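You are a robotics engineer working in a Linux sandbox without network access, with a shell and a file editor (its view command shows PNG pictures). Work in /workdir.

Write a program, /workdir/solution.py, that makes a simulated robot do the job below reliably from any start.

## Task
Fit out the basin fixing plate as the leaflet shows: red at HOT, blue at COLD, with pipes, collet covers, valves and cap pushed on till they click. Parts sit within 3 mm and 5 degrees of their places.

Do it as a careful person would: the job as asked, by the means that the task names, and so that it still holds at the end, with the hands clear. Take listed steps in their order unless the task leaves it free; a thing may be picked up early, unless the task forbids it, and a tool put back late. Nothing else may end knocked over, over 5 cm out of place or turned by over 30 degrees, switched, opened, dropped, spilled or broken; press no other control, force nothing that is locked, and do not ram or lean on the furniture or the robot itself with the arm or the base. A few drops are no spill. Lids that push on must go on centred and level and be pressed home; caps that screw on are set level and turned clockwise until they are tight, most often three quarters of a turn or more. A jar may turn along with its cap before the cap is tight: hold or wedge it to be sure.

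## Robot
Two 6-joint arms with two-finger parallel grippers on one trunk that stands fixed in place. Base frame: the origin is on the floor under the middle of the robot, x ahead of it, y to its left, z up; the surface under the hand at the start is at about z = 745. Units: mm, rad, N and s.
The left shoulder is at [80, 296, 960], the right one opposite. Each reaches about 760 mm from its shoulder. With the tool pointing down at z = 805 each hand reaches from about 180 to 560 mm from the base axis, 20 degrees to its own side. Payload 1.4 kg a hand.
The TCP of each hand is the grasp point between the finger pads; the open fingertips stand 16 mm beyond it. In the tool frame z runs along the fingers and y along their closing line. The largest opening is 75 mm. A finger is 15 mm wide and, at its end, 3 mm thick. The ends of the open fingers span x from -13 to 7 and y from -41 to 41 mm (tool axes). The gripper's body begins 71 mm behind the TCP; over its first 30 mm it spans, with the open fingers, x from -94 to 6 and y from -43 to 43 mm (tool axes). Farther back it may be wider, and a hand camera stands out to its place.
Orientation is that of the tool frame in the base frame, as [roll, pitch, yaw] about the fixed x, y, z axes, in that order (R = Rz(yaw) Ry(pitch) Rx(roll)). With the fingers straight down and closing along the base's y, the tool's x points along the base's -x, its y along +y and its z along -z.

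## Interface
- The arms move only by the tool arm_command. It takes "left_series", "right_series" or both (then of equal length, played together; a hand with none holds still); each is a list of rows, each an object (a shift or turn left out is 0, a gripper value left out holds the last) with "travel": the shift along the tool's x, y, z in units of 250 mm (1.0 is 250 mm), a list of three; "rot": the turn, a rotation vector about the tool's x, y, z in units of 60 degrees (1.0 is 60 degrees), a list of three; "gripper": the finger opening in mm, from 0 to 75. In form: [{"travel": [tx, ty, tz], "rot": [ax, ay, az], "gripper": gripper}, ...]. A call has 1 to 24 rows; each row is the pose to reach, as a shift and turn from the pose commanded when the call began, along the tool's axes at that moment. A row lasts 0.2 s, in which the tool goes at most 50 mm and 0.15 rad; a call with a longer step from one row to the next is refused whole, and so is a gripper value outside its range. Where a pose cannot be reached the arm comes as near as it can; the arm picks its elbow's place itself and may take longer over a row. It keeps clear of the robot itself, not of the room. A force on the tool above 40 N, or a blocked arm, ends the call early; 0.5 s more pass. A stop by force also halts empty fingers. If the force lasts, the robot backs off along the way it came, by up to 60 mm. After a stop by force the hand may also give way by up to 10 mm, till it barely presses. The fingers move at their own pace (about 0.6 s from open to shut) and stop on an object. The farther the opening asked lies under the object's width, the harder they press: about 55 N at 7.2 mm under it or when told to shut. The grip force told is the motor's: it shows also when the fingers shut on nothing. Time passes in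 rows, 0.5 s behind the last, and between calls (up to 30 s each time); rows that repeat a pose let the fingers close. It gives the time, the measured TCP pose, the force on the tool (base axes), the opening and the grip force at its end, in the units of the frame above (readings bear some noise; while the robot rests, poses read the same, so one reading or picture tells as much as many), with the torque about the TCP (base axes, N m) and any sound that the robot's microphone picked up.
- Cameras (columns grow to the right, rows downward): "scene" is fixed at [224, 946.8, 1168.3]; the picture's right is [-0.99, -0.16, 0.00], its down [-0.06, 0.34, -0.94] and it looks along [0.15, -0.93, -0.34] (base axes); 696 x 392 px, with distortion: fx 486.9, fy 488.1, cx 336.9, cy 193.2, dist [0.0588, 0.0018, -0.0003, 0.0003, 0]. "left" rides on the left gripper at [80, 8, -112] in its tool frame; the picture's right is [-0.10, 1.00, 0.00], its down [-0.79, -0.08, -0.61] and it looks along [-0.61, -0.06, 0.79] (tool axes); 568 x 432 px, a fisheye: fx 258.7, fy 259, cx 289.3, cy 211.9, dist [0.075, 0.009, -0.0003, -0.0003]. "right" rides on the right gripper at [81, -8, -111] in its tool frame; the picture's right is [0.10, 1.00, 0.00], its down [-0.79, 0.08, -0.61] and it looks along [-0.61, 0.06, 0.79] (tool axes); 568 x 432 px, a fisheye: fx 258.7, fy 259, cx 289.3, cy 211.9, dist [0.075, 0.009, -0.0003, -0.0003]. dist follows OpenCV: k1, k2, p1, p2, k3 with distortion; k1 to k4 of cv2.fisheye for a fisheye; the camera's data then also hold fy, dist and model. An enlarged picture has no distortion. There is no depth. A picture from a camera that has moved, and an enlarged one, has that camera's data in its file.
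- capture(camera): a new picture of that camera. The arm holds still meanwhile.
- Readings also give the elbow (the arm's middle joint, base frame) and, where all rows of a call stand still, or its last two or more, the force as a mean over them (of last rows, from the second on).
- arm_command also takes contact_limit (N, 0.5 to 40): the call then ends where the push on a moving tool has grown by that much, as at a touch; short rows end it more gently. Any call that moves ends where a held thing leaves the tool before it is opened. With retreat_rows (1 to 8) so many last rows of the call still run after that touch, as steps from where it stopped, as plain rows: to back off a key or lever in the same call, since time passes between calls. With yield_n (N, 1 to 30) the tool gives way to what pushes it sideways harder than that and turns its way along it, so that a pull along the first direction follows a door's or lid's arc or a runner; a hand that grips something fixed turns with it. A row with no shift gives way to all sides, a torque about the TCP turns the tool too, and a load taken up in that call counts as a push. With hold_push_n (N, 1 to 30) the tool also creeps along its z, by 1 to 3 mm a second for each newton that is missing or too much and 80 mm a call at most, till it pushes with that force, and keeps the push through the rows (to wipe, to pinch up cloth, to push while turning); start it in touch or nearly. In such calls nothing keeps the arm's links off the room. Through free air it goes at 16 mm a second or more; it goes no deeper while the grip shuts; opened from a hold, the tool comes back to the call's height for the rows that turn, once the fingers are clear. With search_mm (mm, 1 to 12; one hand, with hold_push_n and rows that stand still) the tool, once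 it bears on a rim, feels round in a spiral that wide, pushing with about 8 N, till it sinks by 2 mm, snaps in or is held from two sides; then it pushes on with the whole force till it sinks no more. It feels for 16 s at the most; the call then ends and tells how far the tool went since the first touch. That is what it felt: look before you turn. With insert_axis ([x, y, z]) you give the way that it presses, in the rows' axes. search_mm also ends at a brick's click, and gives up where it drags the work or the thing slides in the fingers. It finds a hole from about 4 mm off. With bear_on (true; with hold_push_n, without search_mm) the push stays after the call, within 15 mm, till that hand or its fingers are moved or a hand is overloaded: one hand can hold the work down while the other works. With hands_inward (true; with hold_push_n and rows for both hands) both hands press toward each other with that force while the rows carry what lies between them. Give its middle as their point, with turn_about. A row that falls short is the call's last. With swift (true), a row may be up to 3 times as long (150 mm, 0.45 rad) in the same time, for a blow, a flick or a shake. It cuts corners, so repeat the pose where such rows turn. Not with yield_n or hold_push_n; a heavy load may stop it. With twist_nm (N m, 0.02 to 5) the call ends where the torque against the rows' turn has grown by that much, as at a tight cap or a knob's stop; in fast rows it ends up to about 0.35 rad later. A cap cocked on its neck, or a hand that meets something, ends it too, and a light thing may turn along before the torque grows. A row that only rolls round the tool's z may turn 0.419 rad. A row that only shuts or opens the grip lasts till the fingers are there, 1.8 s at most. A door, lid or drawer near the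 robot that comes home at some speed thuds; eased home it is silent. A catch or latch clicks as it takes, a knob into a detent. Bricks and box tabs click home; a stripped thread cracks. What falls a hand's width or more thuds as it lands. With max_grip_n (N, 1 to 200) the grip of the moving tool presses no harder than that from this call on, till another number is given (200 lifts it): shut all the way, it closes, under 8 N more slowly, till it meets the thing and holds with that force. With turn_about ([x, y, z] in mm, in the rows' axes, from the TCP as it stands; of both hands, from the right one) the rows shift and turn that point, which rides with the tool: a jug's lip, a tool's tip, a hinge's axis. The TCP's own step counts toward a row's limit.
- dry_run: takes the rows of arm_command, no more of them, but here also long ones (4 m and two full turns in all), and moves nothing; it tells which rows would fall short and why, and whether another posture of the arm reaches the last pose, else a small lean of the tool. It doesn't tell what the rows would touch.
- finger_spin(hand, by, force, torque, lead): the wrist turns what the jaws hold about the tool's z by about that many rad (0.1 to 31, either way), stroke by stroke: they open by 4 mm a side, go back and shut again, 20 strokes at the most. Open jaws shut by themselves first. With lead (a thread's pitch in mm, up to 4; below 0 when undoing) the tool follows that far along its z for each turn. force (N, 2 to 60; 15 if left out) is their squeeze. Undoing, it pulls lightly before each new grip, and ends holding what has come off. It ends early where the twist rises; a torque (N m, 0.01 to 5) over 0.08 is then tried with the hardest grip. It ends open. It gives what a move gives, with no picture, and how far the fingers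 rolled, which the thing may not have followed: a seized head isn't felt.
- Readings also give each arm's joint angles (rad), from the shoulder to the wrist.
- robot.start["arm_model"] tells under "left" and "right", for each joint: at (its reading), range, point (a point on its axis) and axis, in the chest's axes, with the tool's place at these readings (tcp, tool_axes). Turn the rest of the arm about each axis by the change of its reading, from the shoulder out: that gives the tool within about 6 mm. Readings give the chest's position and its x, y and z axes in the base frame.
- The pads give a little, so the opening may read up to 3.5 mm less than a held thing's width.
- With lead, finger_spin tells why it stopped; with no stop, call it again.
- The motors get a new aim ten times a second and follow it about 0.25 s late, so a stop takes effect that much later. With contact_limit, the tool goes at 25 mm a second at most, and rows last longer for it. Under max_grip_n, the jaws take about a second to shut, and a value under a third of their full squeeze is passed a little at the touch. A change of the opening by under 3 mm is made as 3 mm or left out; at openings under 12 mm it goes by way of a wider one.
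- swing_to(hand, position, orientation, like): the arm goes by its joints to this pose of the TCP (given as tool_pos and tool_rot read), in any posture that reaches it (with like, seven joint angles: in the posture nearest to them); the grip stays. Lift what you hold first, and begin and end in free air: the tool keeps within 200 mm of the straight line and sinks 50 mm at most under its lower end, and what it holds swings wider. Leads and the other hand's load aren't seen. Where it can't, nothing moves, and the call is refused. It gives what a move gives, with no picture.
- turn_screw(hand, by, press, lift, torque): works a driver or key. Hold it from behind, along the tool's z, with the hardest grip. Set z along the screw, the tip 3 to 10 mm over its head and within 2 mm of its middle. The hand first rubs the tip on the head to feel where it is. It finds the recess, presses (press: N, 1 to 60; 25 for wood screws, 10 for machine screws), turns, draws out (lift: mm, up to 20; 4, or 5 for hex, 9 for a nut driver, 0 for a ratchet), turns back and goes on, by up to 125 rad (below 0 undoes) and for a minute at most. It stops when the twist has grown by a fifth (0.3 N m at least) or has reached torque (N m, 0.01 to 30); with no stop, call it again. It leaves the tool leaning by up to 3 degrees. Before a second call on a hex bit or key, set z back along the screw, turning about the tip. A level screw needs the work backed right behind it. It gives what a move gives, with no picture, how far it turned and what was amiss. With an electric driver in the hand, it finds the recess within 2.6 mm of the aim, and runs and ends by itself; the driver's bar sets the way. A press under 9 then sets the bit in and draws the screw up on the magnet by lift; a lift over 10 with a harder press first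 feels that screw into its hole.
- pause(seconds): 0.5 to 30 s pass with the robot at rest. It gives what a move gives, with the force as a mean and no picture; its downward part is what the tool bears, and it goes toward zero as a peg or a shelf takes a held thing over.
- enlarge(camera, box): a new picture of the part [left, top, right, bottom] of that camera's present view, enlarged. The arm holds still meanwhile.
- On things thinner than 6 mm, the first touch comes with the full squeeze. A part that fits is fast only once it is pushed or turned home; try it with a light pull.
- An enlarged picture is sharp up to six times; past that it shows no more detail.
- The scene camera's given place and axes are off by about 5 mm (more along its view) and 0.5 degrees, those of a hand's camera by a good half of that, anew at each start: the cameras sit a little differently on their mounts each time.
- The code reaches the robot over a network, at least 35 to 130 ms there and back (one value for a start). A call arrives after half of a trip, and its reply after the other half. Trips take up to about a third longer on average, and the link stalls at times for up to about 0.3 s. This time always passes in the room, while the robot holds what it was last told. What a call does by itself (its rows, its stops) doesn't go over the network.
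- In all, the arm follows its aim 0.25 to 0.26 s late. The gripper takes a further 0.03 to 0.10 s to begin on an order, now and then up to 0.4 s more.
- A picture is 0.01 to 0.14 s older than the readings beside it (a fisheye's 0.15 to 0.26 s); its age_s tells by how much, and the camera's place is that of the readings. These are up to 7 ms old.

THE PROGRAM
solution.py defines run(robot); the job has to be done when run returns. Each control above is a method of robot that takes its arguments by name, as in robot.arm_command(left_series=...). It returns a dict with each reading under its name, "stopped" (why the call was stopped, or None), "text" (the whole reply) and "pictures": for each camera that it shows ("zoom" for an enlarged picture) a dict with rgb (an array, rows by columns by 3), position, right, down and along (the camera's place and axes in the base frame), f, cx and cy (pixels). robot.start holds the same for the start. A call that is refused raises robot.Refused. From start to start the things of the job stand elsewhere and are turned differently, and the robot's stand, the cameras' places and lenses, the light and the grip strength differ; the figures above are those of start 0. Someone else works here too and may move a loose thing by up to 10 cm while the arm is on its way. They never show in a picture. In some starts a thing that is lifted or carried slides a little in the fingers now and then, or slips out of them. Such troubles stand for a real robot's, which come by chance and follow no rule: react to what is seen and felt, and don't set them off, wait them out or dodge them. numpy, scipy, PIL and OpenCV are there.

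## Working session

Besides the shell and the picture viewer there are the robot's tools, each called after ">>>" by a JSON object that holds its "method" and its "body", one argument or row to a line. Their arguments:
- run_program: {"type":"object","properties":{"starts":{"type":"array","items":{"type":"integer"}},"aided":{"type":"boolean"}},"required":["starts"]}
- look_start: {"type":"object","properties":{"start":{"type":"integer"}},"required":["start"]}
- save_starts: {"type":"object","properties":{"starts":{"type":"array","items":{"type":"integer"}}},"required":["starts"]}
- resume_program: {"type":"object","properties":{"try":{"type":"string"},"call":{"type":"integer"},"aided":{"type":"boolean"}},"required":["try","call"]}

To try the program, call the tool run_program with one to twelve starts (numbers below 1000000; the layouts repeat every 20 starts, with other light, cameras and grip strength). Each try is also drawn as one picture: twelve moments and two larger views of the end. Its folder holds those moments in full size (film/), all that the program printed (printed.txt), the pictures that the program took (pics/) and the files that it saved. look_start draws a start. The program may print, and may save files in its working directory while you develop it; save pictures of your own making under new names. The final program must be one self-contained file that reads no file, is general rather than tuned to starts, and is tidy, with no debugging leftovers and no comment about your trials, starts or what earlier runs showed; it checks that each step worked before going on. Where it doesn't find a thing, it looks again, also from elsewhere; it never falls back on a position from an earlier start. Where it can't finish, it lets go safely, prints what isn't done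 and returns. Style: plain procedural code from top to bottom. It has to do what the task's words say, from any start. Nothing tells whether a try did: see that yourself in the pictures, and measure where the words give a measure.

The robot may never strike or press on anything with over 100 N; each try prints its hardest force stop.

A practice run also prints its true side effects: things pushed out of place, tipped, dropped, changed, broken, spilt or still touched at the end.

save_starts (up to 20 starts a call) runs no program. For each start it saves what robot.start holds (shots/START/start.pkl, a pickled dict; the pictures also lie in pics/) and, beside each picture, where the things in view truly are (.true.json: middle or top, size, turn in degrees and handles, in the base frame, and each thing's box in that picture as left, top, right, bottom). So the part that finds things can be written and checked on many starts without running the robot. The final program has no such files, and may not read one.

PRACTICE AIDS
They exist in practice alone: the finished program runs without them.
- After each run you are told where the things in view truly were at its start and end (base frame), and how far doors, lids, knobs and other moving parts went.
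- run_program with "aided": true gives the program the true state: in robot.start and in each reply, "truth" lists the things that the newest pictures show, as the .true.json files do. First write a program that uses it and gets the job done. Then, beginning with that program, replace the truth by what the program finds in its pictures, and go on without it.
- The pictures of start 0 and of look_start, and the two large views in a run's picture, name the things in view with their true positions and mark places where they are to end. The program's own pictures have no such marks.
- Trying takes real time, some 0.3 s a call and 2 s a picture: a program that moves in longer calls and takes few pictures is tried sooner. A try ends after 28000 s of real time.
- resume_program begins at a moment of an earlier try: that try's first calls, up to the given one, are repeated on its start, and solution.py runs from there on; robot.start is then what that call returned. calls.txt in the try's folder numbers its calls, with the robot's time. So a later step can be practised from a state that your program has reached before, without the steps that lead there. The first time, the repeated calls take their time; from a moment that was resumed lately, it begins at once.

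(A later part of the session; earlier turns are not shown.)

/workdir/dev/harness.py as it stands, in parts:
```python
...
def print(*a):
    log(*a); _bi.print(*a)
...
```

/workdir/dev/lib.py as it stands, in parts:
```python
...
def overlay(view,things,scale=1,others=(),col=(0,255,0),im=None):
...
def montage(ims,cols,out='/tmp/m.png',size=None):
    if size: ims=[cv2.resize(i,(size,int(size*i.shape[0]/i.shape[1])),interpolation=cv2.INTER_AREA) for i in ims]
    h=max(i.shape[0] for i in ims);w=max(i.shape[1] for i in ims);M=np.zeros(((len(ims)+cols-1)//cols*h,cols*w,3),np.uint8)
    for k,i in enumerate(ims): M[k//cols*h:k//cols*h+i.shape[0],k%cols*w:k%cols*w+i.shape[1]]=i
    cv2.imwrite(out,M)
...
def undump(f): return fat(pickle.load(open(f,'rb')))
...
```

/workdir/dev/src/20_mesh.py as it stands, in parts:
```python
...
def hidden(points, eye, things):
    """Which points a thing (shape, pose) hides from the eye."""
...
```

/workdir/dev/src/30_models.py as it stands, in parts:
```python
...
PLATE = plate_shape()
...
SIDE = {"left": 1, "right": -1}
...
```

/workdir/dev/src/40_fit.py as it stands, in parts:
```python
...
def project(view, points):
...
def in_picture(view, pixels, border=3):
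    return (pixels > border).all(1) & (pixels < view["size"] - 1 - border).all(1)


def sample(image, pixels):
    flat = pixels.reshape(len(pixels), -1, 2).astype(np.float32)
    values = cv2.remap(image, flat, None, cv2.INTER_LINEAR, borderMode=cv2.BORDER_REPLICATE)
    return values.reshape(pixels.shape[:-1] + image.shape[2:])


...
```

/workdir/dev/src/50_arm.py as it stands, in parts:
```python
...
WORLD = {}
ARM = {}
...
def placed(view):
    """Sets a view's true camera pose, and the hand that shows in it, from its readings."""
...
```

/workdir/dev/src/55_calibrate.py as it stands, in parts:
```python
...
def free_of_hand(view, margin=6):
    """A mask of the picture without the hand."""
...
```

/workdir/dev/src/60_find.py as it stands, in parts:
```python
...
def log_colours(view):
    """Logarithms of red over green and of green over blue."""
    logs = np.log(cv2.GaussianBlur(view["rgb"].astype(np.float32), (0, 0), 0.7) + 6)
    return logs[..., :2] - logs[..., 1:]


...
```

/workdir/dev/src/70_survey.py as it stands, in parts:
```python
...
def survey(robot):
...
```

```bash
cd /workdir && cat dev/src/55_calibrate.py dev/src/60_find.py dev/src/70_survey.py; cat dev/build.py dev/b.sh dev/harness.py dev/x_common.py dev/t_survey.py dev/lib.py dev/vm.py
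```

```text
# ---------------------------------------------------------------- learning the arms' errors from pictures

def free_of_hand(view, margin=6):
    """A mask of the picture without the hand."""
    mask = np.full(view["rgb"].shape[:2], 255, np.uint8)
    for body, T in view["hand"]:
        for hull in body["hulls"]:
            pixels = project(view, apply(T, hull["corners"])).clip(-5000, 5000)
            cv2.fillConvexPoly(mask, cv2.convexHull(pixels.astype(np.int32)), 0)
    mask[view["rgb"].max(2) < 6] = 0
    return cv2.erode(mask, np.ones((2 * margin + 1, 2 * margin + 1), np.uint8))


def features(view):
    grey = cv2.cvtColor(view["rgb"], cv2.COLOR_RGB2GRAY)
    mask = free_of_hand(view)
    grey = cv2.convertScaleAbs(grey, alpha=max(1.0, 200 / np.percentile(grey[mask > 0], 85)))
    spots, looks = cv2.SIFT_create(2500, contrastThreshold=0.012).detectAndCompute(grey, mask)
    return sight(view, np.array([spot.pt for spot in spots]) - 0.25), np.sqrt(looks / looks.sum(1, keepdims=True))


def tracks(views):
    """Features seen in three views or more: for each sighting its view, its feature and its direction."""
    rays, looks = zip(*[features(view) for view in views])
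    first = np.cumsum([0] + [len(r) for r in rays])
    links = []
    for i in range(len(views)):
        for j in range(i):
            likeness = looks[i] @ looks[j].T
            a, b = np.arange(len(likeness)), likeness.argmax(1)
            best = likeness[a, b]
            likeness[a, b] = 0
            a = a[1 - best < 0.6 * (1 - likeness.max(1))]
            a = a[(rays[i][a, 2] > 0.3) & (rays[j][b[a], 2] > 0.3)]
            if len(a) >= 20:
                A, B = rays[i][a], rays[j][b[a]]
                agree = cv2.findEssentialMat(A[:, :2] / A[:, 2:], B[:, :2] / B[:, 2:], np.eye(3), cv2.RANSAC, 0.999, 0.004)[1]
                if agree is not None and agree.sum() >= 15:
                    links.append(np.c_[first[i] + a, first[j] + b[a]][agree[:, 0] > 0])
    links = np.concatenate(links)
    feature = connected_components(coo_matrix((np.ones(len(links)), links.T), (first[-1], first[-1])), directed=False)[1]
    seen_in = np.searchsorted(first, np.arange(first[-1]), "right") - 1
    count = np.bincount(feature)
    distinct = np.bincount(np.unique(np.c_[feature, seen_in], axis=0)[:, 0])
    keep = ((count >= 3) & (count == distinct))[feature]
    return seen_in[keep], np.unique(feature[keep], return_inverse=True)[1], np.concatenate(rays)[keep]


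def summed(index, values):
    total = np.zeros((index.max() + 1,) + values.shape[1:])
    np.add.at(total, index, values)
    return total


def adjust_bundle(views):
    """Camera poses and feature points that agree best with the pictures, and how many features bear out each pose."""
    seen_in, feature, rays = tracks(views)
    axes, places = np.array([v["T"][:3, :3] for v in views]), np.array([v["T"][:3, 3] for v in views])
    aimed = np.einsum("nij,nj->ni", axes[seen_in], rays)
    across = np.eye(3) - aimed[:, :, None] * aimed[:, None]
    spread = summed(feature, across) + 1e-9 * np.eye(3)
    points = np.linalg.solve(spread, summed(feature, across @ places[seen_in, :, None]))[..., 0]
    miss = np.linalg.norm(unit(points[feature] - places[seen_in]) - aimed, axis=1)
    good = (np.linalg.eigvalsh(spread)[:, 0] > 0.02) & (np.bincount(feature, miss > 0.2) == 0)
    keep = good[feature]
    seen_in, feature, rays, points = seen_in[keep], (np.cumsum(good) - 1)[feature[keep]], rays[keep], points[good]
    count, start = len(views), places
    for step in range(36):
        offset = points[feature] - places[seen_in]
        toward, aimed = unit(offset), np.einsum("nij,nj->ni", axes[seen_in], rays)
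        miss = 260 * (toward - aimed)
        weight = (1 + (miss ** 2).sum(1) / max(0.4, 20 * 0.75 ** step) ** 2) ** (-1 if step < 15 else -2)
        by_point = 260 * (np.eye(3) - toward[:, :, None] * toward[:, None]) / np.linalg.norm(offset, axis=1)[:, None, None]
        slope = np.concatenate([260 * cross_matrix(aimed), -by_point, by_point, miss[:, :, None]], 2)
        normal = weight[:, None, None] * slope.transpose(0, 2, 1) @ slope
        cameras, spots = np.zeros((count, 10, 10)), summed(feature, normal)
        np.add.at(cameras, seen_in, normal)
        cameras[:, :6, :6] += np.diag([1, 1, 1, 0.01, 0.01, 0.01])
        cameras[:, 3:6, 9] += 0.01 * (places - start)
        link = np.zeros((count, 6, len(points), 3))
        link[seen_in, :, feature] = normal[:, :6, 6:9]
        give = np.linalg.inv(spots[:, 6:9, 6:9] + 1e-5 * np.eye(3))
        pull = np.einsum("capj,pjk->capk", link, give).reshape(6 * count, -1)
        link = link.reshape(6 * count, -1)
        move = np.linalg.solve(block_diag(*cameras[:, :6, :6]) - pull @ link.T,
                               pull @ spots[:, 6:9, 9].ravel() - cameras[:, :6, 9].ravel())
        points = points - np.einsum("pjk,pk->pj", give, spots[:, 6:9, 9] + (move @ link).reshape(-1, 3))
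        move = move.reshape(count, 6)
        axes, places = Rotation.from_rotvec(move[:, :3]).as_matrix() @ axes, places + move[:, 3:]
    return ([pose(at, R) for at, R in zip(places, axes)], points[np.bincount(feature, weight > 0.3) >= 3],
            np.bincount(seen_in, weight > 0.3, count))


def fit_arms(views, cameras, points, support):
    """Finds the arms' errors that explain the camera poses; returns the points in the same frame and the misfit (mm)."""
    middle, size = np.median(points, axis=0), len(ERROR_SPREAD)

    def carried(x, T):
        return nudged(pose(middle + (T[:3, 3] - middle) * (1 + x[6] / 100), T[:3, :3]), x[:6] * np.repeat([0.01, 1], 3), middle)

    def misfit(x):
        result = [x[7:]]
        for view, T, count in zip(views, cameras, support):
            hand = view["camera"]
            error = x[7:].reshape(2, size)[list(SIDE).index(hand)] * ERROR_SPREAD
            gap = inverse(true_tool(hand, view["q"], view["lean"], error) @ true_mount(hand, error)) @ carried(x, T)
            result.append(np.r_[gap[:3, 3], 170 * spin_of(gap[:3, :3])] / 0.3 * count / (count + 15))
        return np.concatenate(result)

    fit = least_squares(misfit, np.zeros(7 + 2 * size), loss="soft_l1", f_scale=2.5, max_nfev=30, ftol=1e-4)
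    for hand, error in zip(SIDE, fit.x[7:].reshape(2, size)):
        ARM[hand]["error"] = error * ERROR_SPREAD
    for view in views:
        placed(view)
    return np.array([carried(fit.x, pose(p))[:3, 3] for p in points]), 0.3 * np.sqrt(np.mean(fit.fun[2 * size:] ** 2))


# ---------------------------------------------------------------- finding the plate

TINTS = ("red", "blue", "orange", "green", "plain")


def soft(value, width):
    return np.clip(0.5 + value / (2 * width), 0, 1)


def log_colours(view):
    """Logarithms of red over green and of green over blue."""
    logs = np.log(cv2.GaussianBlur(view["rgb"].astype(np.float32), (0, 0), 0.7) + 6)
    return logs[..., :2] - logs[..., 1:]


def tints(view):
    """For each pixel how much it is of each tint, and last whether it shows anything but the hand."""
    if "tints" not in view:
        a, b = (log_colours(view) - np.float32(ARM[view["camera"]]["cast"])).transpose(2, 0, 1)
        maps = [soft(a - b - 0.55, 0.15) * soft(a - 0.5, 0.1), soft(-a - b - 0.55, 0.15),
                soft(a - 0.55, 0.08) * soft(b - 0.5, 0.1) * soft(0.6 - a + b, 0.15),
                soft(b - a - 0.25, 0.08) * soft(-a - 0.03, 0.05) * soft(b + 0.1, 0.05),
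                soft(0.2 - abs(a + b), 0.08) * soft(0.25 - abs(a - b), 0.08), np.ones_like(a)]
        view["tints"] = np.stack(maps, 2) * (free_of_hand(view, 2) > 0)[..., None]
    return view["tints"]


def overhead(views, origin, size, height, step=2.0):
    """The tints of a level plane (rows along x, columns along y) as a mean of the views, and how well it is seen."""
    grid = np.mgrid[:size[0], :size[1]].reshape(2, -1).T * step + origin
    points = np.c_[grid, np.full(len(grid), height)]
    total = np.zeros((*size, len(TINTS) + 1), np.float32)
    for view in views:
        ray = view["T"][:3, 3] - points
        distance = np.linalg.norm(ray, axis=1)
        pixels = project(view, points)
        weight = in_picture(view, pixels) * (ray[:, 2] / distance).clip(0) * np.minimum(300 / distance, 1) ** 2
        pixels = pixels.reshape(*size, 2).clip(-9, 9999).astype(np.float32)
        total += cv2.remap(tints(view), pixels, None, cv2.INTER_NEAREST) * weight.reshape(*size, 1)
    return total[..., :-1] / (total[..., -1:] + 0.02), total[..., -1]


def find_plate(views):
    """The plate's pose in the robot's frame, from its two labels and then from its edges."""
    origin, step, label_height = np.array([200.0, -450.0]), 2.0, 769.0
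    maps = overhead(views, origin, (300, 450), label_height, step)[0]
    spots = np.mgrid[-45:46, -56:57].transpose(1, 2, 0) * step
    guesses = []
    for yaw in range(-45, 46, 5):
        x, y = (spots @ spin(np.radians(yaw) * Z)[:2, :2]).transpose(2, 0, 1)
        score = 1.0
        for tint, (x0, y0, long, wide) in (("red", (-56, PITCH, 9, 22)), ("blue", (-56, -PITCH, 9, 22)), ("plain", (-28, 0, 12, 95))):
            beyond = np.maximum(abs(x - x0) - long, abs(y - y0) - wide)
            inside, border = beyond < 0, (beyond > 3) & (beyond < 9) & (tint != "plain")
            template = inside / inside.sum() - border / max(border.sum(), 1)
            score = score * cv2.filter2D(maps[..., TINTS.index(tint)].copy(), -1, template).clip(0)
        at = origin + step * np.array(np.unravel_index(score.argmax(), score.shape))
        guesses.append((score.max(), pose((*at, label_height - 12)) @ turn(Z, yaw)))
    T = max(guesses, key=lambda guess: guess[0])[1]
    T, found = fit_pose(PLATE, T, views, blurs=(4, 3, 3, 2, 2, 1.4, 1.4, 1, 1, 0.7, 0.7, 0.5, 0.5))
    #D log('plate', max(g[0] for g in guesses), found, T[:3, 3], np.degrees(spin_of(T[:3, :3])))
    return T if found > 0.3 else None


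def level_with(points):
    """Equations that lay the board's top and the bench on the feature points."""
    def equations(T):
        local = apply(inverse(T), points)
        on_board = (abs(local[:, 0] + 20) < 140) & (abs(local[:, 1]) < 440)
        off = local[:, 2] - np.where(on_board, 0, BENCH)
        weight = 1.5 / (1 + off ** 2) * (np.hypot(local[:, 0], local[:, 1]) < 600)
        arms = np.cross(points - apply(T, BOARD["middle"]), T[:3, 2])
        return weight[:, None] * np.c_[arms, np.tile(T[:3, 2], (len(points), 1))], weight * off
    return equations


def refit_plate(views, things=()):
    """The plate has a little play between its cleats."""
    hold = near_pose(PLATE, WORLD["plate"], (0.01, 0.01, 1), (2, 2, 0.01))
    WORLD["plate"] = fit_pose(PLATE, WORLD["plate"], views, things, (1, 0.7, 0.5, 0.35), hold)[0]


def set_work_frame(views, points, plate):
    """Lays the work frame on the board; returns the feature points in it."""
    board = fit_pose(BOARD, plate, views, [(PLATE, plate)], hold=level_with(points))[0]
    WORLD.update(base=inverse(board) @ WORLD["base"], plate=np.eye(4))
    refit_plate([placed(view) for view in views])
    #D log('board', board[:3, 3], np.degrees(spin_of(board[:3, :3])), 'plate', WORLD['plate'][:3, 3], np.degrees(spin_of(WORLD['plate'][:3, :3])))
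    return apply(inverse(board), points)


# ---------------------------------------------------------------- the first look round

PARKED = np.array([-0.9, -0.3, 1.7, 1.1, 1.57, 0])
# For the left hand, in the robot's frame: the tool's place, azimuth, tilt and roll.
LOOKS = [(380, 330, 960, 10, 0, 0), (470, 400, 910, 15, 10, -50), (500, 300, 930, 0, 15, 45), (510, 170, 920, -15, 15, 0),
         (520, 60, 930, -30, 35, 0), (450, 60, 930, -65, 25, -40), (400, 80, 920, -25, 5, 60), (330, 150, 880, -20, 10, -60),
         (400, 230, 930, 30, 30, 20), (300, 300, 1000, 0, 25, 0)]


def survey(robot):
    views = []
    for hand in SIDE:
        follow(robot, hand, joint_line(posture(hand), PARKED), rest=0)
    for hand, side in SIDE.items():
        for x, y, z, azimuth, tilt, roll in LOOKS:
            T = pose((x, side * y, z), tool_axes(side * azimuth, tilt)) @ turn(Z, side * roll)
            follow(robot, hand, joint_line(posture(hand), joints_for(hand, T)))
            views.append(snap(robot, hand))
        follow(robot, hand, joint_line(posture(hand), PARKED), rest=0)
    points, misfit = fit_arms(views, *adjust_bundle(views))
    #D log('misfit', misfit)
    return views, set_work_frame(views, points, find_plate(views))
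import sys,glob,re
src=''.join(open(f).read() for f in sorted(glob.glob('/workdir/dev/src/*.py')))
if len(sys.argv)>1 and sys.argv[1]!='final':
    src=src.replace('def run(robot)','def main_run(robot)').replace('#D ','')+open('/workdir/dev/harness.py').read()+open(sys.argv[1]).read()
    src+='\nSTATE=None\n'
    for a in sys.argv[2:]:
        if a.endswith('.pkl'):
            import base64,zlib;a='STATE=%r'%base64.b64encode(zlib.compress(open(a,'rb').read()))
        src+='\n'+a+'\n'
else:
    src=''.join(l for l in src.splitlines(True) if not l.lstrip().startswith('#D '))
compile(src,'solution.py','exec');open('/workdir/solution.py','w').write(src);print(len(src.splitlines()),'lines')
#!/bin/sh
# usage: dev/b.sh x1.py state.pkl [lines]
cd /workdir; f=$1; shift; cat dev/x_common.py dev/$f > /tmp/t_x.py; python3 dev/build.py /tmp/t_x.py "$@"


# ================= DEV HARNESS (not in the final program) =================
import pickle as _pk, time as _tm, builtins as _bi, traceback as _tb
np.set_printoptions(precision=1, suppress=True, linewidth=220)
_LOG = open('log.txt', 'w')
_ST = dict(n=0, t=0.0, t0=_tm.time(), wait=0.0, robot=None)
def log(*a):
    _bi.print('[%d %.0fs]' % (_ST['n'], _ST['t']), *[round(float(x), 2) if isinstance(x, (float, np.floating)) else x for x in a], file=_LOG); _LOG.flush()
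def print(*a):
    log(*a); _bi.print(*a)
def _slim(o):
    if isinstance(o, dict):
        if 'lab' in o: return {k: (v if k != 'rgb' else cv2.imencode('.jpg', v, [1, 97])[1]) for k, v in o.items() if k not in ('lab', 'hand', 'tints')}
        return {k: _slim(v) for k, v in o.items()}
    if isinstance(o, (list, tuple)): return type(o)(_slim(v) for v in o)
    return o
def dump(name, o):
    _pk.dump(_slim(o), open(name + '.pkl', 'wb'))
class _Robot:
    def __init__(s, r): s._r = r; s.start = r.start; s.Refused = r.Refused
    def __getattr__(s, n):
        f = getattr(s._r, n)
        def g(**kw):
            t = _tm.time(); r = f(**kw); _ST['wait'] += _tm.time() - t; _ST['n'] += 1; _ST['t'] = r.get('time_s', _ST['t'])
            if 'truth' in r: _ST['truth'] = r['truth']
            ex = [l for l in r['text'].split('\n') if not l.startswith(('left_', 'right_', 'chest', 'time_s', 'left joints allow', 'right joints allow', 'taken')) and 'an f, cx' not in l]
            if ex or r.get('stopped'): log('   >>', n, {k: v for k, v in kw.items() if 'series' not in k}, r.get('stopped'), ex)
            return r
        return g
def save_state(name):
    dump('state_%s_%d' % (name, _ST['n']), dict(ARM=ARM, WORLD=WORLD, PART=PART, n=_ST['n'])); dump('trace', TRACE)
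def load_state():
    import base64, zlib
    S = _pk.loads(zlib.decompress(base64.b64decode(STATE)))
    ARM.update(S['ARM']); WORLD.update(S['WORLD']); PART.update(S['PART']); _ST['n'] = S['n']
def true_place(name):
    return [t for t in _ST.get('truth', []) if name in t['name']]
def run(robot):
    _ST['robot'] = _Robot(robot)
    try: dev_run(_ST['robot'])
    except Exception: print(_tb.format_exc()[-700:])
    dump('trace', TRACE)
    log('real %.0f s, waiting %.0f s' % (_tm.time() - _ST['t0'], _ST['wait']))
def jpg(name, view, things):
    im = np.ascontiguousarray(view['rgb'][..., ::-1])
    for k, (b, T) in enumerate(things):
        i = visible_edges(view, b, T, [t for j, t in enumerate(things) if j != k], most=3000)
        if len(i):
            for u, v in project(view, apply(T, b['points'][i])): im[int(round(v)), int(round(u))] = (0, 255, 0)
    cv2.imwrite('v%04d_%s.jpg' % (_ST['n'], name.replace(' ', '_')), im)
def show(T): return np.r_[T[:3, 3], np.degrees(T[:2, 2])]
def go(robot,hand,T,**kw):
    q=motor_angles(hand,T); log('go',ease(q)); return follow(robot,hand,joint_line(posture(hand),q),**kw)
def grip(robot,hand,w,**kw):
    r=send(robot,hand,[ARM[hand]['aim']]*6,grip=w,**kw); log('grip',w,ARM[hand]['opening'],r[hand+'_grip_force']); return r
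def see(robot,hand,body,T,radius,others=(),hold=None,name='p',at=None,blurs=(3,2,1.4,1,.7,.5,.35,.3)):
    v=snap(robot,hand,apply(T,body['middle']) if at is None else at,radius)
    T2,f=fit_pose(body,T,[v],others,blurs,hold=hold); log('see',name,f,show(T2),'moved',T2[:3,3]-T[:3,3]); jpg(name,v,[(body,T2),*others]); return T2,v
def status(tag,hand,held):
    a=ARM[hand]; log(tag,show(tool(hand)@held),'F',a['force'],'Tq',a['torque']*10,'lag',(joints_for(hand,a['aim'])-a['q'])*1000)
def dev_run(robot):
    wake(robot); views,points=survey(robot); save_state('survey'); dump('survey',dict(views=views,points=points,ARM=ARM,WORLD=WORLD,truth=robot.start.get('truth')))
import glob,json,pickle,sys,os
import numpy as np, cv2
np.set_printoptions(precision=2,suppress=True,linewidth=200)
for _f in sorted(glob.glob('/workdir/dev/src/*.py')): exec(compile(open(_f).read().replace('#D ',''),_f,'exec'))
def loadpic(f):
    c=json.load(open(f[:-4]+'.json'));c={k:(np.array(v) if isinstance(v,list) else v) for k,v in c.items()};c['rgb']=cv2.imread(f)[...,::-1].copy();return c
def overlay(view,things,scale=1,others=(),col=(0,255,0),im=None):
    if im is None:
        im=cv2.resize(view['rgb'][...,::-1],None,fx=scale,fy=scale,interpolation=cv2.INTER_CUBIC)
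        im=(255*(im/255.)**0.8).astype(np.uint8)
    for k,(b,T) in enumerate(things):
        i=visible_edges(view,b,T,[t for j,t in enumerate(things) if j!=k]+list(others),most=3000)
        if len(i):
            for u,v in (project(view,apply(T,b['points'][i]))+.5)*scale-.5:
                im[int(round(v)),int(round(u))]=col
    return im
def montage(ims,cols,out='/tmp/m.png',size=None):
    if size: ims=[cv2.resize(i,(size,int(size*i.shape[0]/i.shape[1])),interpolation=cv2.INTER_AREA) for i in ims]
    h=max(i.shape[0] for i in ims);w=max(i.shape[1] for i in ims);M=np.zeros(((len(ims)+cols-1)//cols*h,cols*w,3),np.uint8)
    for k,i in enumerate(ims): M[k//cols*h:k//cols*h+i.shape[0],k%cols*w:k%cols*w+i.shape[1]]=i
    cv2.imwrite(out,M)
def fat(o):
    if isinstance(o,dict):
        if 'fisheye' in o and 'rgb' in o:
            rgb=cv2.imdecode(o['rgb'],1);v=make_view(dict(rgb=rgb,f=1,cx=0,cy=0),None);return {**v,**{k:x for k,x in o.items() if k!='rgb'}}
        return {k:fat(v) for k,v in o.items()}
    if isinstance(o,(list,tuple)): return type(o)(fat(v) for v in o)
    return o
def undump(f): return fat(pickle.load(open(f,'rb')))
log=print
def dump(*a): pass
import sys,glob,cv2,numpy as np
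run=sys.argv[1];fs=sorted(glob.glob('/workdir/runs/'+run+'/v*.jpg'))
if len(sys.argv)>2: fs=[f for f in fs if any(k in f.split('/')[-1] for k in sys.argv[2].split(','))]
if len(sys.argv)>3: fs=eval('fs[%s]'%sys.argv[3])
S=int(sys.argv[4]) if len(sys.argv)>4 else 420;cols=min(len(fs),1700//S);M=np.zeros(((len(fs)+cols-1)//cols*S,cols*S,3),np.uint8)
for k,f in enumerate(fs):
    i=cv2.imread(f);s=S/max(i.shape[:2]);i=cv2.resize(i,None,fx=s,fy=s,interpolation=cv2.INTER_AREA)[:S,:S];i=(255*(i/255.)**.8).astype(np.uint8)
    cv2.putText(i,f.split('/')[-1][1:-4],(3,14),0,.5,(0,255,255));M[k//cols*S:k//cols*S+i.shape[0],k%cols*S:k%cols*S+i.shape[1]]=i
cv2.imwrite('/tmp/m.png',M)
```

```bash
cd /workdir && cat dev/x1.py dev/x2.py; head -c 5000 truth_all.txt; ls runs; ls shots/0 shots/0/pics; cat shots/0/pics/*scene*.true.json | head -c 3000; nproc; free -g
```

```text
def dev_run(robot):
    load_state(); h='left'; P=part_shape('pipe','red'); T=pose((-50,190,3)); fixed=[(PLATE,WORLD['plate']),(BOARD,np.eye(4))]
    G=pose((-50,190,75),tool_axes(-10,30))
    go(robot,h,shifted(G,110*Z),grip=45)
    glide(robot,h,G@pose((0,0,-45)))
    T,v=see(robot,h,P,T,60,fixed,near_pose(P,T,(2,2,.1),(2,2,.3)),'pipe')
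    G=pose(apply(T,(0,0,72)),tool_axes(-10,30))
    glide(robot,h,G,pace=6); settle(robot,h,G,G[:3,3],1,2,2)
    grip(robot,h,0); held=inverse(tool(h))@T; status('gripped',h,held)
    glide(robot,h,shifted(tool(h),75*Z),pace=6); status('lifted',h,held)
    T,v=see(robot,h,P,tool(h)@held,60,fixed,None,'inhand'); held=inverse(v['tool'])@T; log('held',held[:3,3],held[:3,2])
    S=apply(WORLD['plate'],(0,70,50))
    def aim(z): 
        A=pose(S+z*Z)@turn(Z,heading(tool(h)[:3,2]))@turn(Z,-heading(inverse(held)[:3,2]))@inverse(held); return A
    glide(robot,h,aim(28)); glide(robot,h,aim(6),pace=5); settle(robot,h,aim(6),S+6*Z)
    T,v=see(robot,h,P,tool(h)@held,75,fixed,None,'hover',at=S+35*Z); held=inverse(v['tool'])@T; log('held',held[:3,3],held[:3,2])
    Q,f=fit_pose(PLATE,WORLD['plate'],[v],[(P,T)]); log('plate',f,show(Q),apply(Q,(0,70,50)),S); S=apply(Q,(0,70,50))
    settle(robot,h,aim(2),S+2*Z); status('hover',h,held); save_state('hover')
    A=tool(h)
    glide(robot,h,shifted(A,-8*Z),pace=2); status('in',h,held)
    for k in range(14):
        r=send(robot,h,[shifted(ARM[h]['aim'],-2*Z),shifted(ARM[h]['aim'],-4*Z)]+[shifted(ARM[h]['aim'],-4*Z)]*2); status('push%d'%k,h,held)
        if r['cut short'] or ARM[h]['force'][2]>32: break
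    T,v=see(robot,h,P,tool(h)@held,75,fixed,None,'pushed',at=S+25*Z)
    ARM[h]['aim']
    follow(robot,h,[posture(h)]); status('relaxed',h,held)
    grip(robot,h,45); glide(robot,h,tool(h)@pose((0,0,-50)))
    T,v=see(robot,h,P,T,75,fixed,None,'after',at=S+25*Z)
    glide(robot,h,shifted(tool(h),50*Z))
def dev_run(robot):
    load_state(); h='left'; P=part_shape('pipe','red'); fixed=[(PLATE,WORLD['plate']),(BOARD,np.eye(4))]
    held=inverse(tool(h))@pose((0.6,71.3,53.8)); A=tool(h); S=np.array([.6,71.3,50]); arm=ARM[h]
    glide(robot,h,shifted(A,-24*Z),pace=2); status('in',h,held)
    K=np.array([80,80,80,5,5,5.]); q0=arm['q'].copy(); a0=joints_for(h,arm['aim']); rec=[]
    def push(F,tag):
        p=tool(h)[:3,3]; M=motion_matrix(h,posture(h),p); dq=M[3:].T@F/1000/K
        r=send(robot,h,[between(arm['aim'],chain(h,a0+dq)[1],s) for s in (.33,.66,1,1,1,1,1)]); status(tag,h,held); 
        Fm=np.array(r[h+'_mean force']); A=chain(h,arm['q'])[1];Sx=[chain(h,arm['q']+1e-5*e)[1] for e in np.eye(6)]
        log('       mean',Fm,'tau',10*np.array([(spin_of(B[:3,:3]@A[:3,:3].T)@arm['torque']+(B-A)[:3,3]@Fm/1000)/1e-5 for B in Sx])); return r
    for f in (3,6,9,12,15,18,21,24,27,30):
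        if push(-f*Z,'push%d'%f)['cut short']: break
    for F in ((3,0,-10),(-3,0,-10),(0,3,-10),(0,-3,-10),(0,0,-10),(0,0,0)): push(np.array(F,float),str(F))
    T=pose((.6,71.3,28.5)); T,v=see(robot,h,P,T,60,fixed,near_pose(P,T,(1,1,.1),(.5,.5,3)),'pushed',at=S+15*Z)
    r=send(robot,h,[ARM[h]['aim']],grip=45); status('open',h,held)
    glide(robot,h,tool(h)@pose((0,0,-50)))
    T,v=see(robot,h,P,T,60,fixed,near_pose(P,T,(1,1,.1),(.5,.5,3)),'after',at=S+15*Z)
--- start 0
basin fixing plate     [530.0, 70.0, 798.0] [260.0, 140.0, 83.0] -90.0 0 slr 
basin tails board      [510.0, 70.0, 762.0] [880.0, 280.0, 34.0] -90.0 0 slr 
chrome pipe rose       [408.0, 193.0, 763.0] [50.0, 50.0, 12.0] -177.0 0 slr 
chrome pipe rose       [493.0, 310.0, 763.0] [50.0, 50.0, 12.0] -81.0 0 slr 
cold collet cover      [298.0, 201.0, 750.0] [30.0, 30.0, 10.0] -66.0 0 slr 
cold stop valve        [504.0, -308.0, 771.0] [34.0, 46.0, 63.0] -58.0 85 slr 
cold tail pipe         [595.0, -120.0, 807.0] [15.0, 15.0, 95.0] -90.0 0 slr 
hot collet cover       [461.0, -200.0, 762.0] [30.0, 30.0, 10.0] -144.0 0 slr 
hot stop valve         [347.0, 352.0, 763.0] [34.0, 46.0, 63.0] -94.0 99 slr 
hot tail pipe          [480.0, 260.0, 807.0] [15.0, 15.0, 95.0] -90.0 0 slr 
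moisture board patch   [590.0, 360.0, 779.0] [260.0, 90.0, 12.0] -90.0 0 slr 
waste pipe collar      [441.0, -110.0, 762.0] [56.0, 56.0, 11.0] 96.0 0 slr 
waste tail pipe        [608.0, -161.0, 773.0] [32.0, 32.0, 85.0] -116.0 90 slr 
waste test cap         [567.0, -249.0, 767.0] [41.0, 41.0, 20.0] 144.0 0 slr 
--- start 1
basin fixing plate     [530.0, 70.0, 798.0] [260.0, 140.0, 83.0] -90.0 0 slr 
basin tails board      [510.0, 70.0, 762.0] [880.0, 280.0, 34.0] -90.0 0 slr 
chrome pipe rose       [305.0, -56.0, 751.0] [50.0, 50.0, 12.0] 20.0 0 slr 
chrome pipe rose       [512.0, 410.0, 763.0] [50.0, 50.0, 12.0] -112.0 0 slr 
cold collet cover      [294.0, 114.0, 750.0] [30.0, 30.0, 10.0] 73.0 0 slr 
cold stop valve        [472.0, -291.0, 771.0] [34.0, 46.0, 63.0] -119.0 85 slr 
cold tail pipe         [595.0, -120.0, 807.0] [15.0, 15.0, 95.0] -90.0 0 slr 
hot collet cover       [286.0, -170.0, 750.0] [30.0, 30.0, 10.0] -173.0 0 slr 
hot stop valve         [328.0, 361.0, 759.0] [34.0, 46.0, 63.0] 82.0 85 slr 
hot tail pipe          [480.0, 260.0, 807.0] [15.0, 15.0, 95.0] -90.0 0 slr 
moisture board patch   [590.0, 360.0, 779.0] [260.0, 90.0, 12.0] -90.0 0 slr 
waste pipe collar      [504.0, -352.0, 762.0] [56.0, 56.0, 11.0] -78.0 0 slr 
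waste tail pipe        [580.0, -195.0, 802.0] [32.0, 32.0, 85.0] -90.0 0 slr 
waste test cap         [591.0, -318.0, 767.0] [41.0, 41.0, 20.0] -85.0 0 slr 
--- start 2
basin fixing plate     [580.0, 20.0, 798.0] [260.0, 140.0, 83.0] -90.0 0 slr 
basin tails board      [560.0, 20.0, 762.0] [880.0, 280.0, 34.0] -90.0 0 slr 
chrome pipe rose       [339.0, 4.0, 751.0] [50.0, 50.0, 12.0] 158.0 0 slr 
chrome pipe rose       [534.0, 402.0, 763.0] [50.0, 50.0, 12.0] 146.0 0 slr 
cold collet cover      [321.0, 162.0, 750.0] [30.0, 30.0, 10.0] 113.0 0 slr 
cold stop valve        [534.0, -315.0, 788.0] [34.0, 46.0, 63.0] -90.0 0 slr 
cold tail pipe         [645.0, -170.0, 807.0] [15.0, 15.0, 95.0] -90.0 0 slr 
hot collet cover       [421.0, -204.0, 762.0] [30.0, 30.0, 10.0] -97.0 0 slr 
hot stop valve         [392.0, 301.0, 759.0] [34.0, 46.0, 63.0] -151.0 85 slr 
hot tail pipe          [530.0, 210.0, 807.0] [15.0, 15.0, 95.0] -90.0 0 slr 
moisture board patch   [640.0, 310.0, 779.0] [260.0, 90.0, 12.0] -90.0 0 slr 
waste pipe collar      [516.0, -173.0, 762.0] [56.0, 56.0, 11.0] -83.0 0 slr 
waste tail pipe        [630.0, -245.0, 802.0] [32.0, 32.0, 85.0] -90.0 0 slr 
waste test cap         [602.0, -321.0, 767.0] [41.0, 41.0, 20.0] 120.0 0 slr 
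--- start 3
basin fixing plate     [530.0, -30.0, 798.0] [260.0, 140.0, 83.0] -90.0 0 slr 
basin tails board      [510.0, -30.0, 762.0] [880.0, 280.0, 34.0] -90.0 0 slr 
chrome pipe rose       [396.0, -166.0, 763.0] [50.0, 50.0, 12.0] 75.0 0 slr 
chrome pipe rose       [454.0, 275.0, 763.0] [50.0, 50.0, 12.0] 65.0 0 slr 
cold collet cover      [338.0, 56.0, 750.0] [30.0, 30.0, 10.0] 178.0 0 slr 
cold stop valve        [490.0, -400.0, 771.0] [34.0, 46.0, 63.0] 98.0 85 slr 
cold tail pipe         [595.0, -220.0, 807.0] [15.0, 15.0, 95.0] -90.0 0 slr 
hot collet cover       [382.0, -344.0, 762.0] [30.0, 30.0, 10.0] 36.0 0 slr 
hot stop valve         [316.0, 244.0, 759.0] [34.0, 46.0, 63.0] 94.0 85 slr 
hot tail pipe          [480.0, 160.0, 807.0] [15.0, 15.0, 95.0] -90.0 0 slr 
moisture board patch   [590.0, 260.0, 779.0] [260.0, 90.0, 12.0] -90.0 0 slr 
waste pipe collar      [542.0, -227.0, 762.0] [56.0, 56.0, 11.0] -5.0 0 slr 
waste tail pipe        [605.0, -330.0, 773.0] [32.0, 32.0, 85.0] 46.0 90 slr 
waste test cap         [614.0, -394.0, 767.0] [41.0, 41.0, 20.0] -155.0 0 slr 
--- start 4
basin fixing plate     [580.0, 20.0, 798.0] [260.0, 140.0, 83.0] -90.0 0 slr 
basin tails board      [560.0, 20.0, 762.0] [880.0, 280.0, 34.0] -90.0 0 slr 
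chrome pipe rose       [327.0, 28.0, 751.0] [50.0, 50.0, 12.0] 166.0 0 slr 
chrome pipe rose       [504.0, 352.0, 763.0] [50.0, 50.0, 12.0] -163.0 0 slr 
cold collet cover      [336.0, 113.0, 750.0] [30.0, 30.0, 10.0] 170.0 0 slr 
cold stop valve        [534.0, -315.0, 788.0] [34.0, 46.0, 63.0] -90.0 0 slr 
cold tail pipe         [645.0, -170.0, 807.0] [15.0, 15.0, 95.0] -90.0 0 slr 
hot collet cover       [474.0, -298.0, 762.002_start0
003_start0
004_start0
005_start0
006_start0
006_start1
007_start15
007_start4
007_start8
008_start0
008_start4
008_start8
009_start0
009_start15
010_start0
011_start0
012_start0
013_start21
013_start22
013_start23
013_start24
013_start25
013_start26
013_start27
013_start28
013_start29
013_start30
013_start31
013_start32
shots/0:
pics
start.pkl

shots/0/pics:
000_left.json
000_left.png
000_left.true.json
000_right.json
000_right.png
000_right.true.json
000_scene.json
000_scene.png
000_scene.true.json
{"time_s": 0.0, "things": [{"name": "chrome pipe rose", "centre": [493.0, 310.0, 763.0], "size": [50.0, 50.0, 12.0], "yaw": -81.0, "tilt": 0, "foot_top_z": [757.0, 769.0], "box": [222, 281, 254, 304]}, {"name": "chrome pipe rose", "centre": [408.0, 193.0, 763.0], "size": [50.0, 50.0, 12.0], "yaw": -177.0, "tilt": 0, "foot_top_z": [757.0, 769.0], "box": [293, 252, 322, 270]}, {"name": "moisture board patch", "centre": [590.0, 360.0, 779.0], "size": [260.0, 90.0, 12.0], "yaw": -90.0, "tilt": 0, "foot_top_z": [773.0, 785.0], "box": [74, 250, 225, 360]}, {"name": "waste pipe collar", "centre": [441.0, -110.0, 762.0], "size": [56.0, 56.0, 11.0], "yaw": 96.0, "tilt": 0, "foot_top_z": [757.0, 768.0], "box": [310, 193, 334, 206]}, {"name": "hot tail pipe", "centre": [480.0, 260.0, 807.0], "size": [15.0, 15.0, 95.0], "yaw": -90.0, "tilt": 0, "foot_top_z":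 [760.0, 855.0], "box": [248, 224, 260, 270]}, {"name": "hot collet cover", "centre": [461.0, -200.0, 762.0], "size": [30.0, 30.0, 10.0], "yaw": -144.0, "tilt": 0, "foot_top_z": [757.0, 767.0], "box": [315, 183, 327, 191]}, {"name": "hot stop valve", "centre": [347.0, 352.0, 763.0], "size": [34.0, 46.0, 63.0], "yaw": -94.0, "tilt": 99, "foot_top_z": [731.0, 794.0], "box": [301, 304, 347, 331]}, {"name": "cold tail pipe", "centre": [595.0, -120.0, 807.0], "size": [15.0, 15.0, 95.0], "yaw": -90.0, "tilt": 0, "foot_top_z": [760.0, 855.0], "box": [255, 158, 263, 182]}, {"name": "cold collet cover", "centre": [298.0, 201.0, 750.0], "size": [30.0, 30.0, 10.0], "yaw": -66.0, "tilt": 0, "foot_top_z": [745.0, 755.0], "box": [360, 268, 377, 281]}, {"name": "cold stop valve", "centre": [504.0, -308.0, 771.0], "size": [34.0, 46.0, 63.0], "yaw": -58.0, "tilt": 85, "foot_top_z": [746.0, 795.0], "box": [301, 163, 326, 176]}, {"name": "waste tail pipe", "centre": [608.0, -161.0, 773.0], "size": [32.0, 32.0, 85.0], "yaw": -116.0, "tilt": 90, "foot_top_z": [755.0, 791.0], "box": [244, 175, 270, 190]}, {"name": "waste test cap", "centre": [567.0, -249.0, 767.0], "size": [41.0, 41.0, 20.0], "yaw": 144.0, "tilt": 0, "foot_top_z": [757.0, 777.0], "box": [278, 171, 293, 182]}, {"name": "basin fixing plate", "centre": [530.0, 70.0, 798.0], "size": [260.0, 140.0, 83.0], "yaw": -90.0, "tilt": 0, "foot_top_z": [757.0, 840.0], "box": [204, 174, 309, 262]}, {"name": "basin tails board", "centre": [510.0, 70.0, 762.0], "size": [880.0, 280.0, 34.0], "yaw": -90.0, "tilt": 0, "foot_top_z": [745.0, 779.0], "box": [56, 166, 365, 396]}]}2
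               total        used        free      shared  buff/cache   available
Mem:               3           0           3           0           0           3
Swap:              0           0           0
```

View /workdir/start0/pics/000_scene.png

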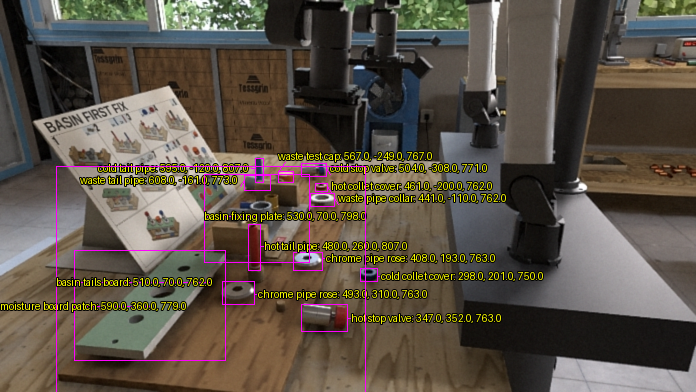

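```bash
cd /workdir && cat > dev/data.py <<'E'
exec(open('/workdir/dev/lib.py').read())
import re
def truth_of(n):
    L=open('/workdir/truth_all.txt').read().split('--- start ')[1+n%20].split('\n')[1:]
    out=[]
    for l in L:
        m=re.match(r'(.*?)\s+\[(.*?)\] \[(.*?)\] (\S+) (\S+)',l)
        if m: out.append(dict(name=m[1],c=np.array(eval(m[2])),yaw=float(m[4]),tilt=float(m[5])))
    o=out[0]['c']*[1,1,0]+[0,0,757]
    for t in out: t['c']=t['c']-o
    return out[2:]
def surveys():
    return {int(f.split('start')[1].split('/')[0]):f for f in sorted(glob.glob('/workdir/runs/*/survey.pkl'))}
def load(n):
    D=undump(surveys()[n]); ARM.update(D['ARM']); WORLD.update(D['WORLD'])
    return [placed(v) for v in D['views']],D['points']
E
cat > dev/d1.py <<'E'
exec(open('/workdir/dev/data.py').read())
print(surveys().keys())
views,points=load(int(sys.argv[1]))
montage([overlay(v,[]) for v in views],5,size=400)
for t in truth_of(int(sys.argv[1])): print(t)
E
rm -f /tmp/m.png; python3 dev/d1.py 23
```

```text
dict_keys([0, 15, 21, 22, 23, 24, 25, 26, 28, 29, 30, 31, 32])
{'name': 'chrome pipe rose', 'c': array([-134., -136.,    6.]), 'yaw': 75.0, 'tilt': 0.0}
{'name': 'chrome pipe rose', 'c': array([-76., 305.,   6.]), 'yaw': 65.0, 'tilt': 0.0}
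{'name': 'cold collet cover', 'c': array([-192.,   86.,   -7.]), 'yaw': 178.0, 'tilt': 0.0}
{'name': 'cold stop valve', 'c': array([ -40., -370.,   14.]), 'yaw': 98.0, 'tilt': 85.0}
{'name': 'cold tail pipe', 'c': array([  65., -190.,   50.]), 'yaw': -90.0, 'tilt': 0.0}
{'name': 'hot collet cover', 'c': array([-148., -314.,    5.]), 'yaw': 36.0, 'tilt': 0.0}
{'name': 'hot stop valve', 'c': array([-214.,  274.,    2.]), 'yaw': 94.0, 'tilt': 85.0}
{'name': 'hot tail pipe', 'c': array([-50., 190.,  50.]), 'yaw': -90.0, 'tilt': 0.0}
{'name': 'moisture board patch', 'c': array([ 60., 290.,  22.]), 'yaw': -90.0, 'tilt': 0.0}
{'name': 'waste pipe collar', 'c': array([  12., -197.,    5.]), 'yaw': -5.0, 'tilt': 0.0}
{'name': 'waste tail pipe', 'c': array([  75., -300.,   16.]), 'yaw': 46.0, 'tilt': 90.0}
{'name': 'waste test cap', 'c': array([  84., -364.,   10.]), 'yaw': -155.0, 'tilt': 0.0}
```

View /tmp/m.png

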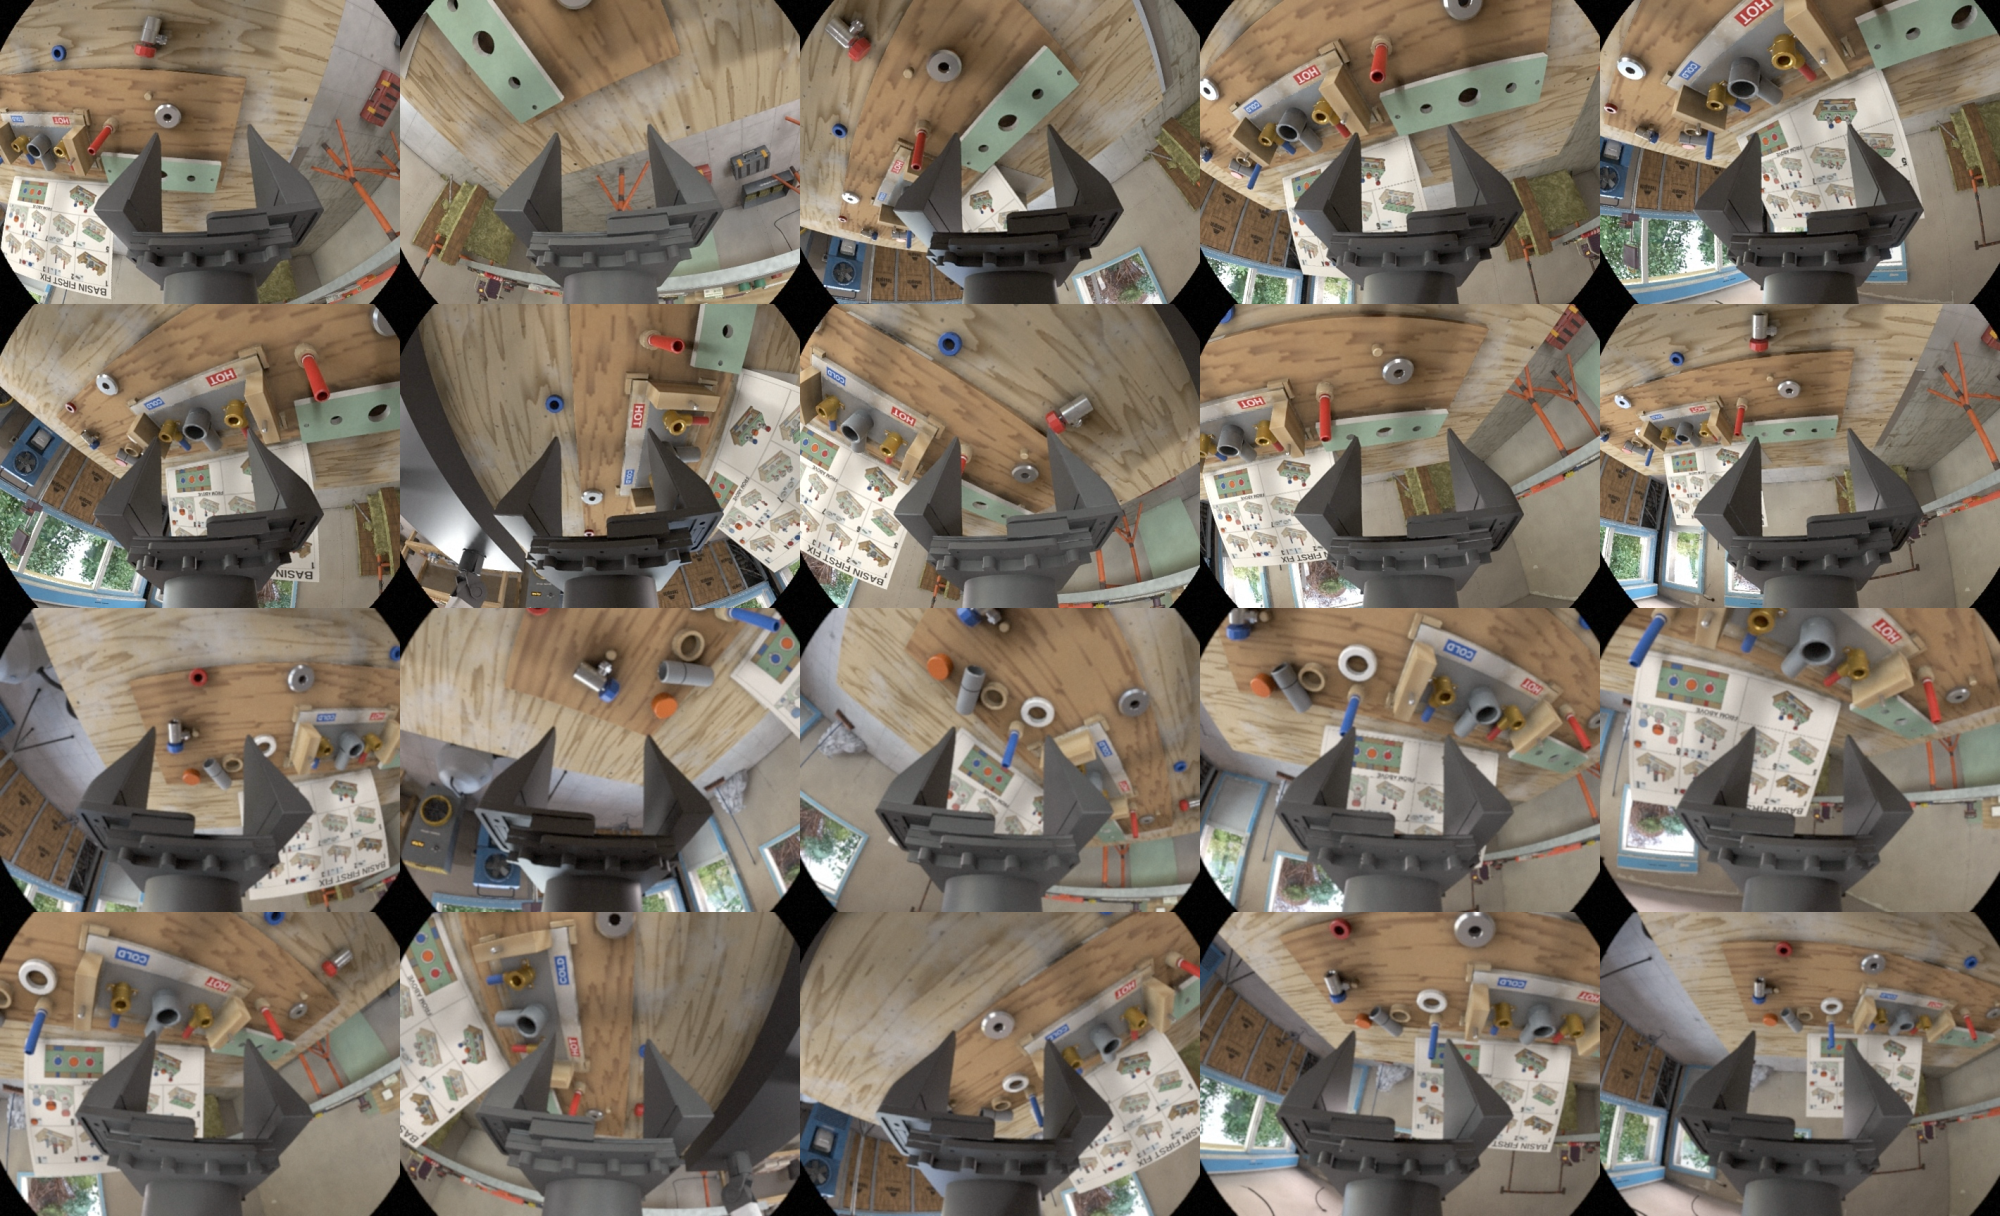

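```bash
cd /workdir && cat > dev/d2.py <<'E'
exec(open('/workdir/dev/data.py').read())
ims=[]
for n in surveys():
    views,points=load(n)
    out=[]
    for hand in SIDE:
        vs=[v for v in views if v['camera']==hand]
        def col(P):
            r=[]
            for v in vs:
                ok=in_picture(v,project(v,P))&~hidden(P,v['T'][:3,3],[(PLATE,WORLD['plate'])]+v['hand'])&(np.linalg.norm(P-v['T'][:3,3],axis=1)<450)
                if ok.any(): r.append(sample(log_colours(v),project(v,P[ok]))[:,None].reshape(-1,2))
            return np.median(np.concatenate(r),0)
        g=np.mgrid[-36:-24:3,-90:90:5].reshape(2,-1).T
        steel=col(np.c_[g,np.full(len(g),14.2)])
        g=np.mgrid[-150:-90:10,-300:300:20].reshape(2,-1).T
        board=col(np.c_[g,np.full(len(g),0.2)])
        g=np.mgrid[-250:-190:10,-300:300:20].reshape(2,-1).T
        bench=col(np.c_[g,np.full(len(g),-11.8)])
        fing=np.median(np.concatenate([log_colours(v)[(free_of_hand(v,0)==0)&(v['rgb'].min(2)>25)] for v in vs]),0)
        g=np.mgrid[20:100:5,240:340:10].reshape(2,-1).T
        green=col(np.c_[g,np.full(len(g),28.7)])
        red=col(np.c_[np.full(10,-50),np.full(10,190),np.linspace(30,90,10)])
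        blue=col(np.c_[np.full(10,65),np.full(10,-190),np.linspace(30,90,10)])
        tr={t['name']:t['c'] for t in truth_of(n)}
        org=col(tr['waste test cap']+np.c_[np.mgrid[-8:9:4,-8:9:4].reshape(2,-1).T,np.full(25,10)])
        print(n,hand[0],'steel',steel,'fing',fing-steel,'board',board-steel,'bench',bench-steel,'green',green-steel,'red',red-steel,'blue',blue-steel,'or',org-steel)
E
python3 dev/d2.py
```

```text
0 l steel [0.03 0.03] fing [ 0.01 -0.01] board [0.23 0.31] bench [0.11 0.2 ] green [-0.15  0.13] red [1.19 0.17] blue [-0.42 -0.55] or [0.33 0.01]Traceback (most recent call last):
  File "/workdir/dev/d2.py", line 22, in <module>
    green=col(np.c_[g,np.full(len(g),28.7)])
  File "/workdir/dev/d2.py", line 13, in col
    return np.median(np.concatenate(r),0)
                     ~~~~~~~~~~~~~~^^^
ValueError: need at least one array to concatenate
```

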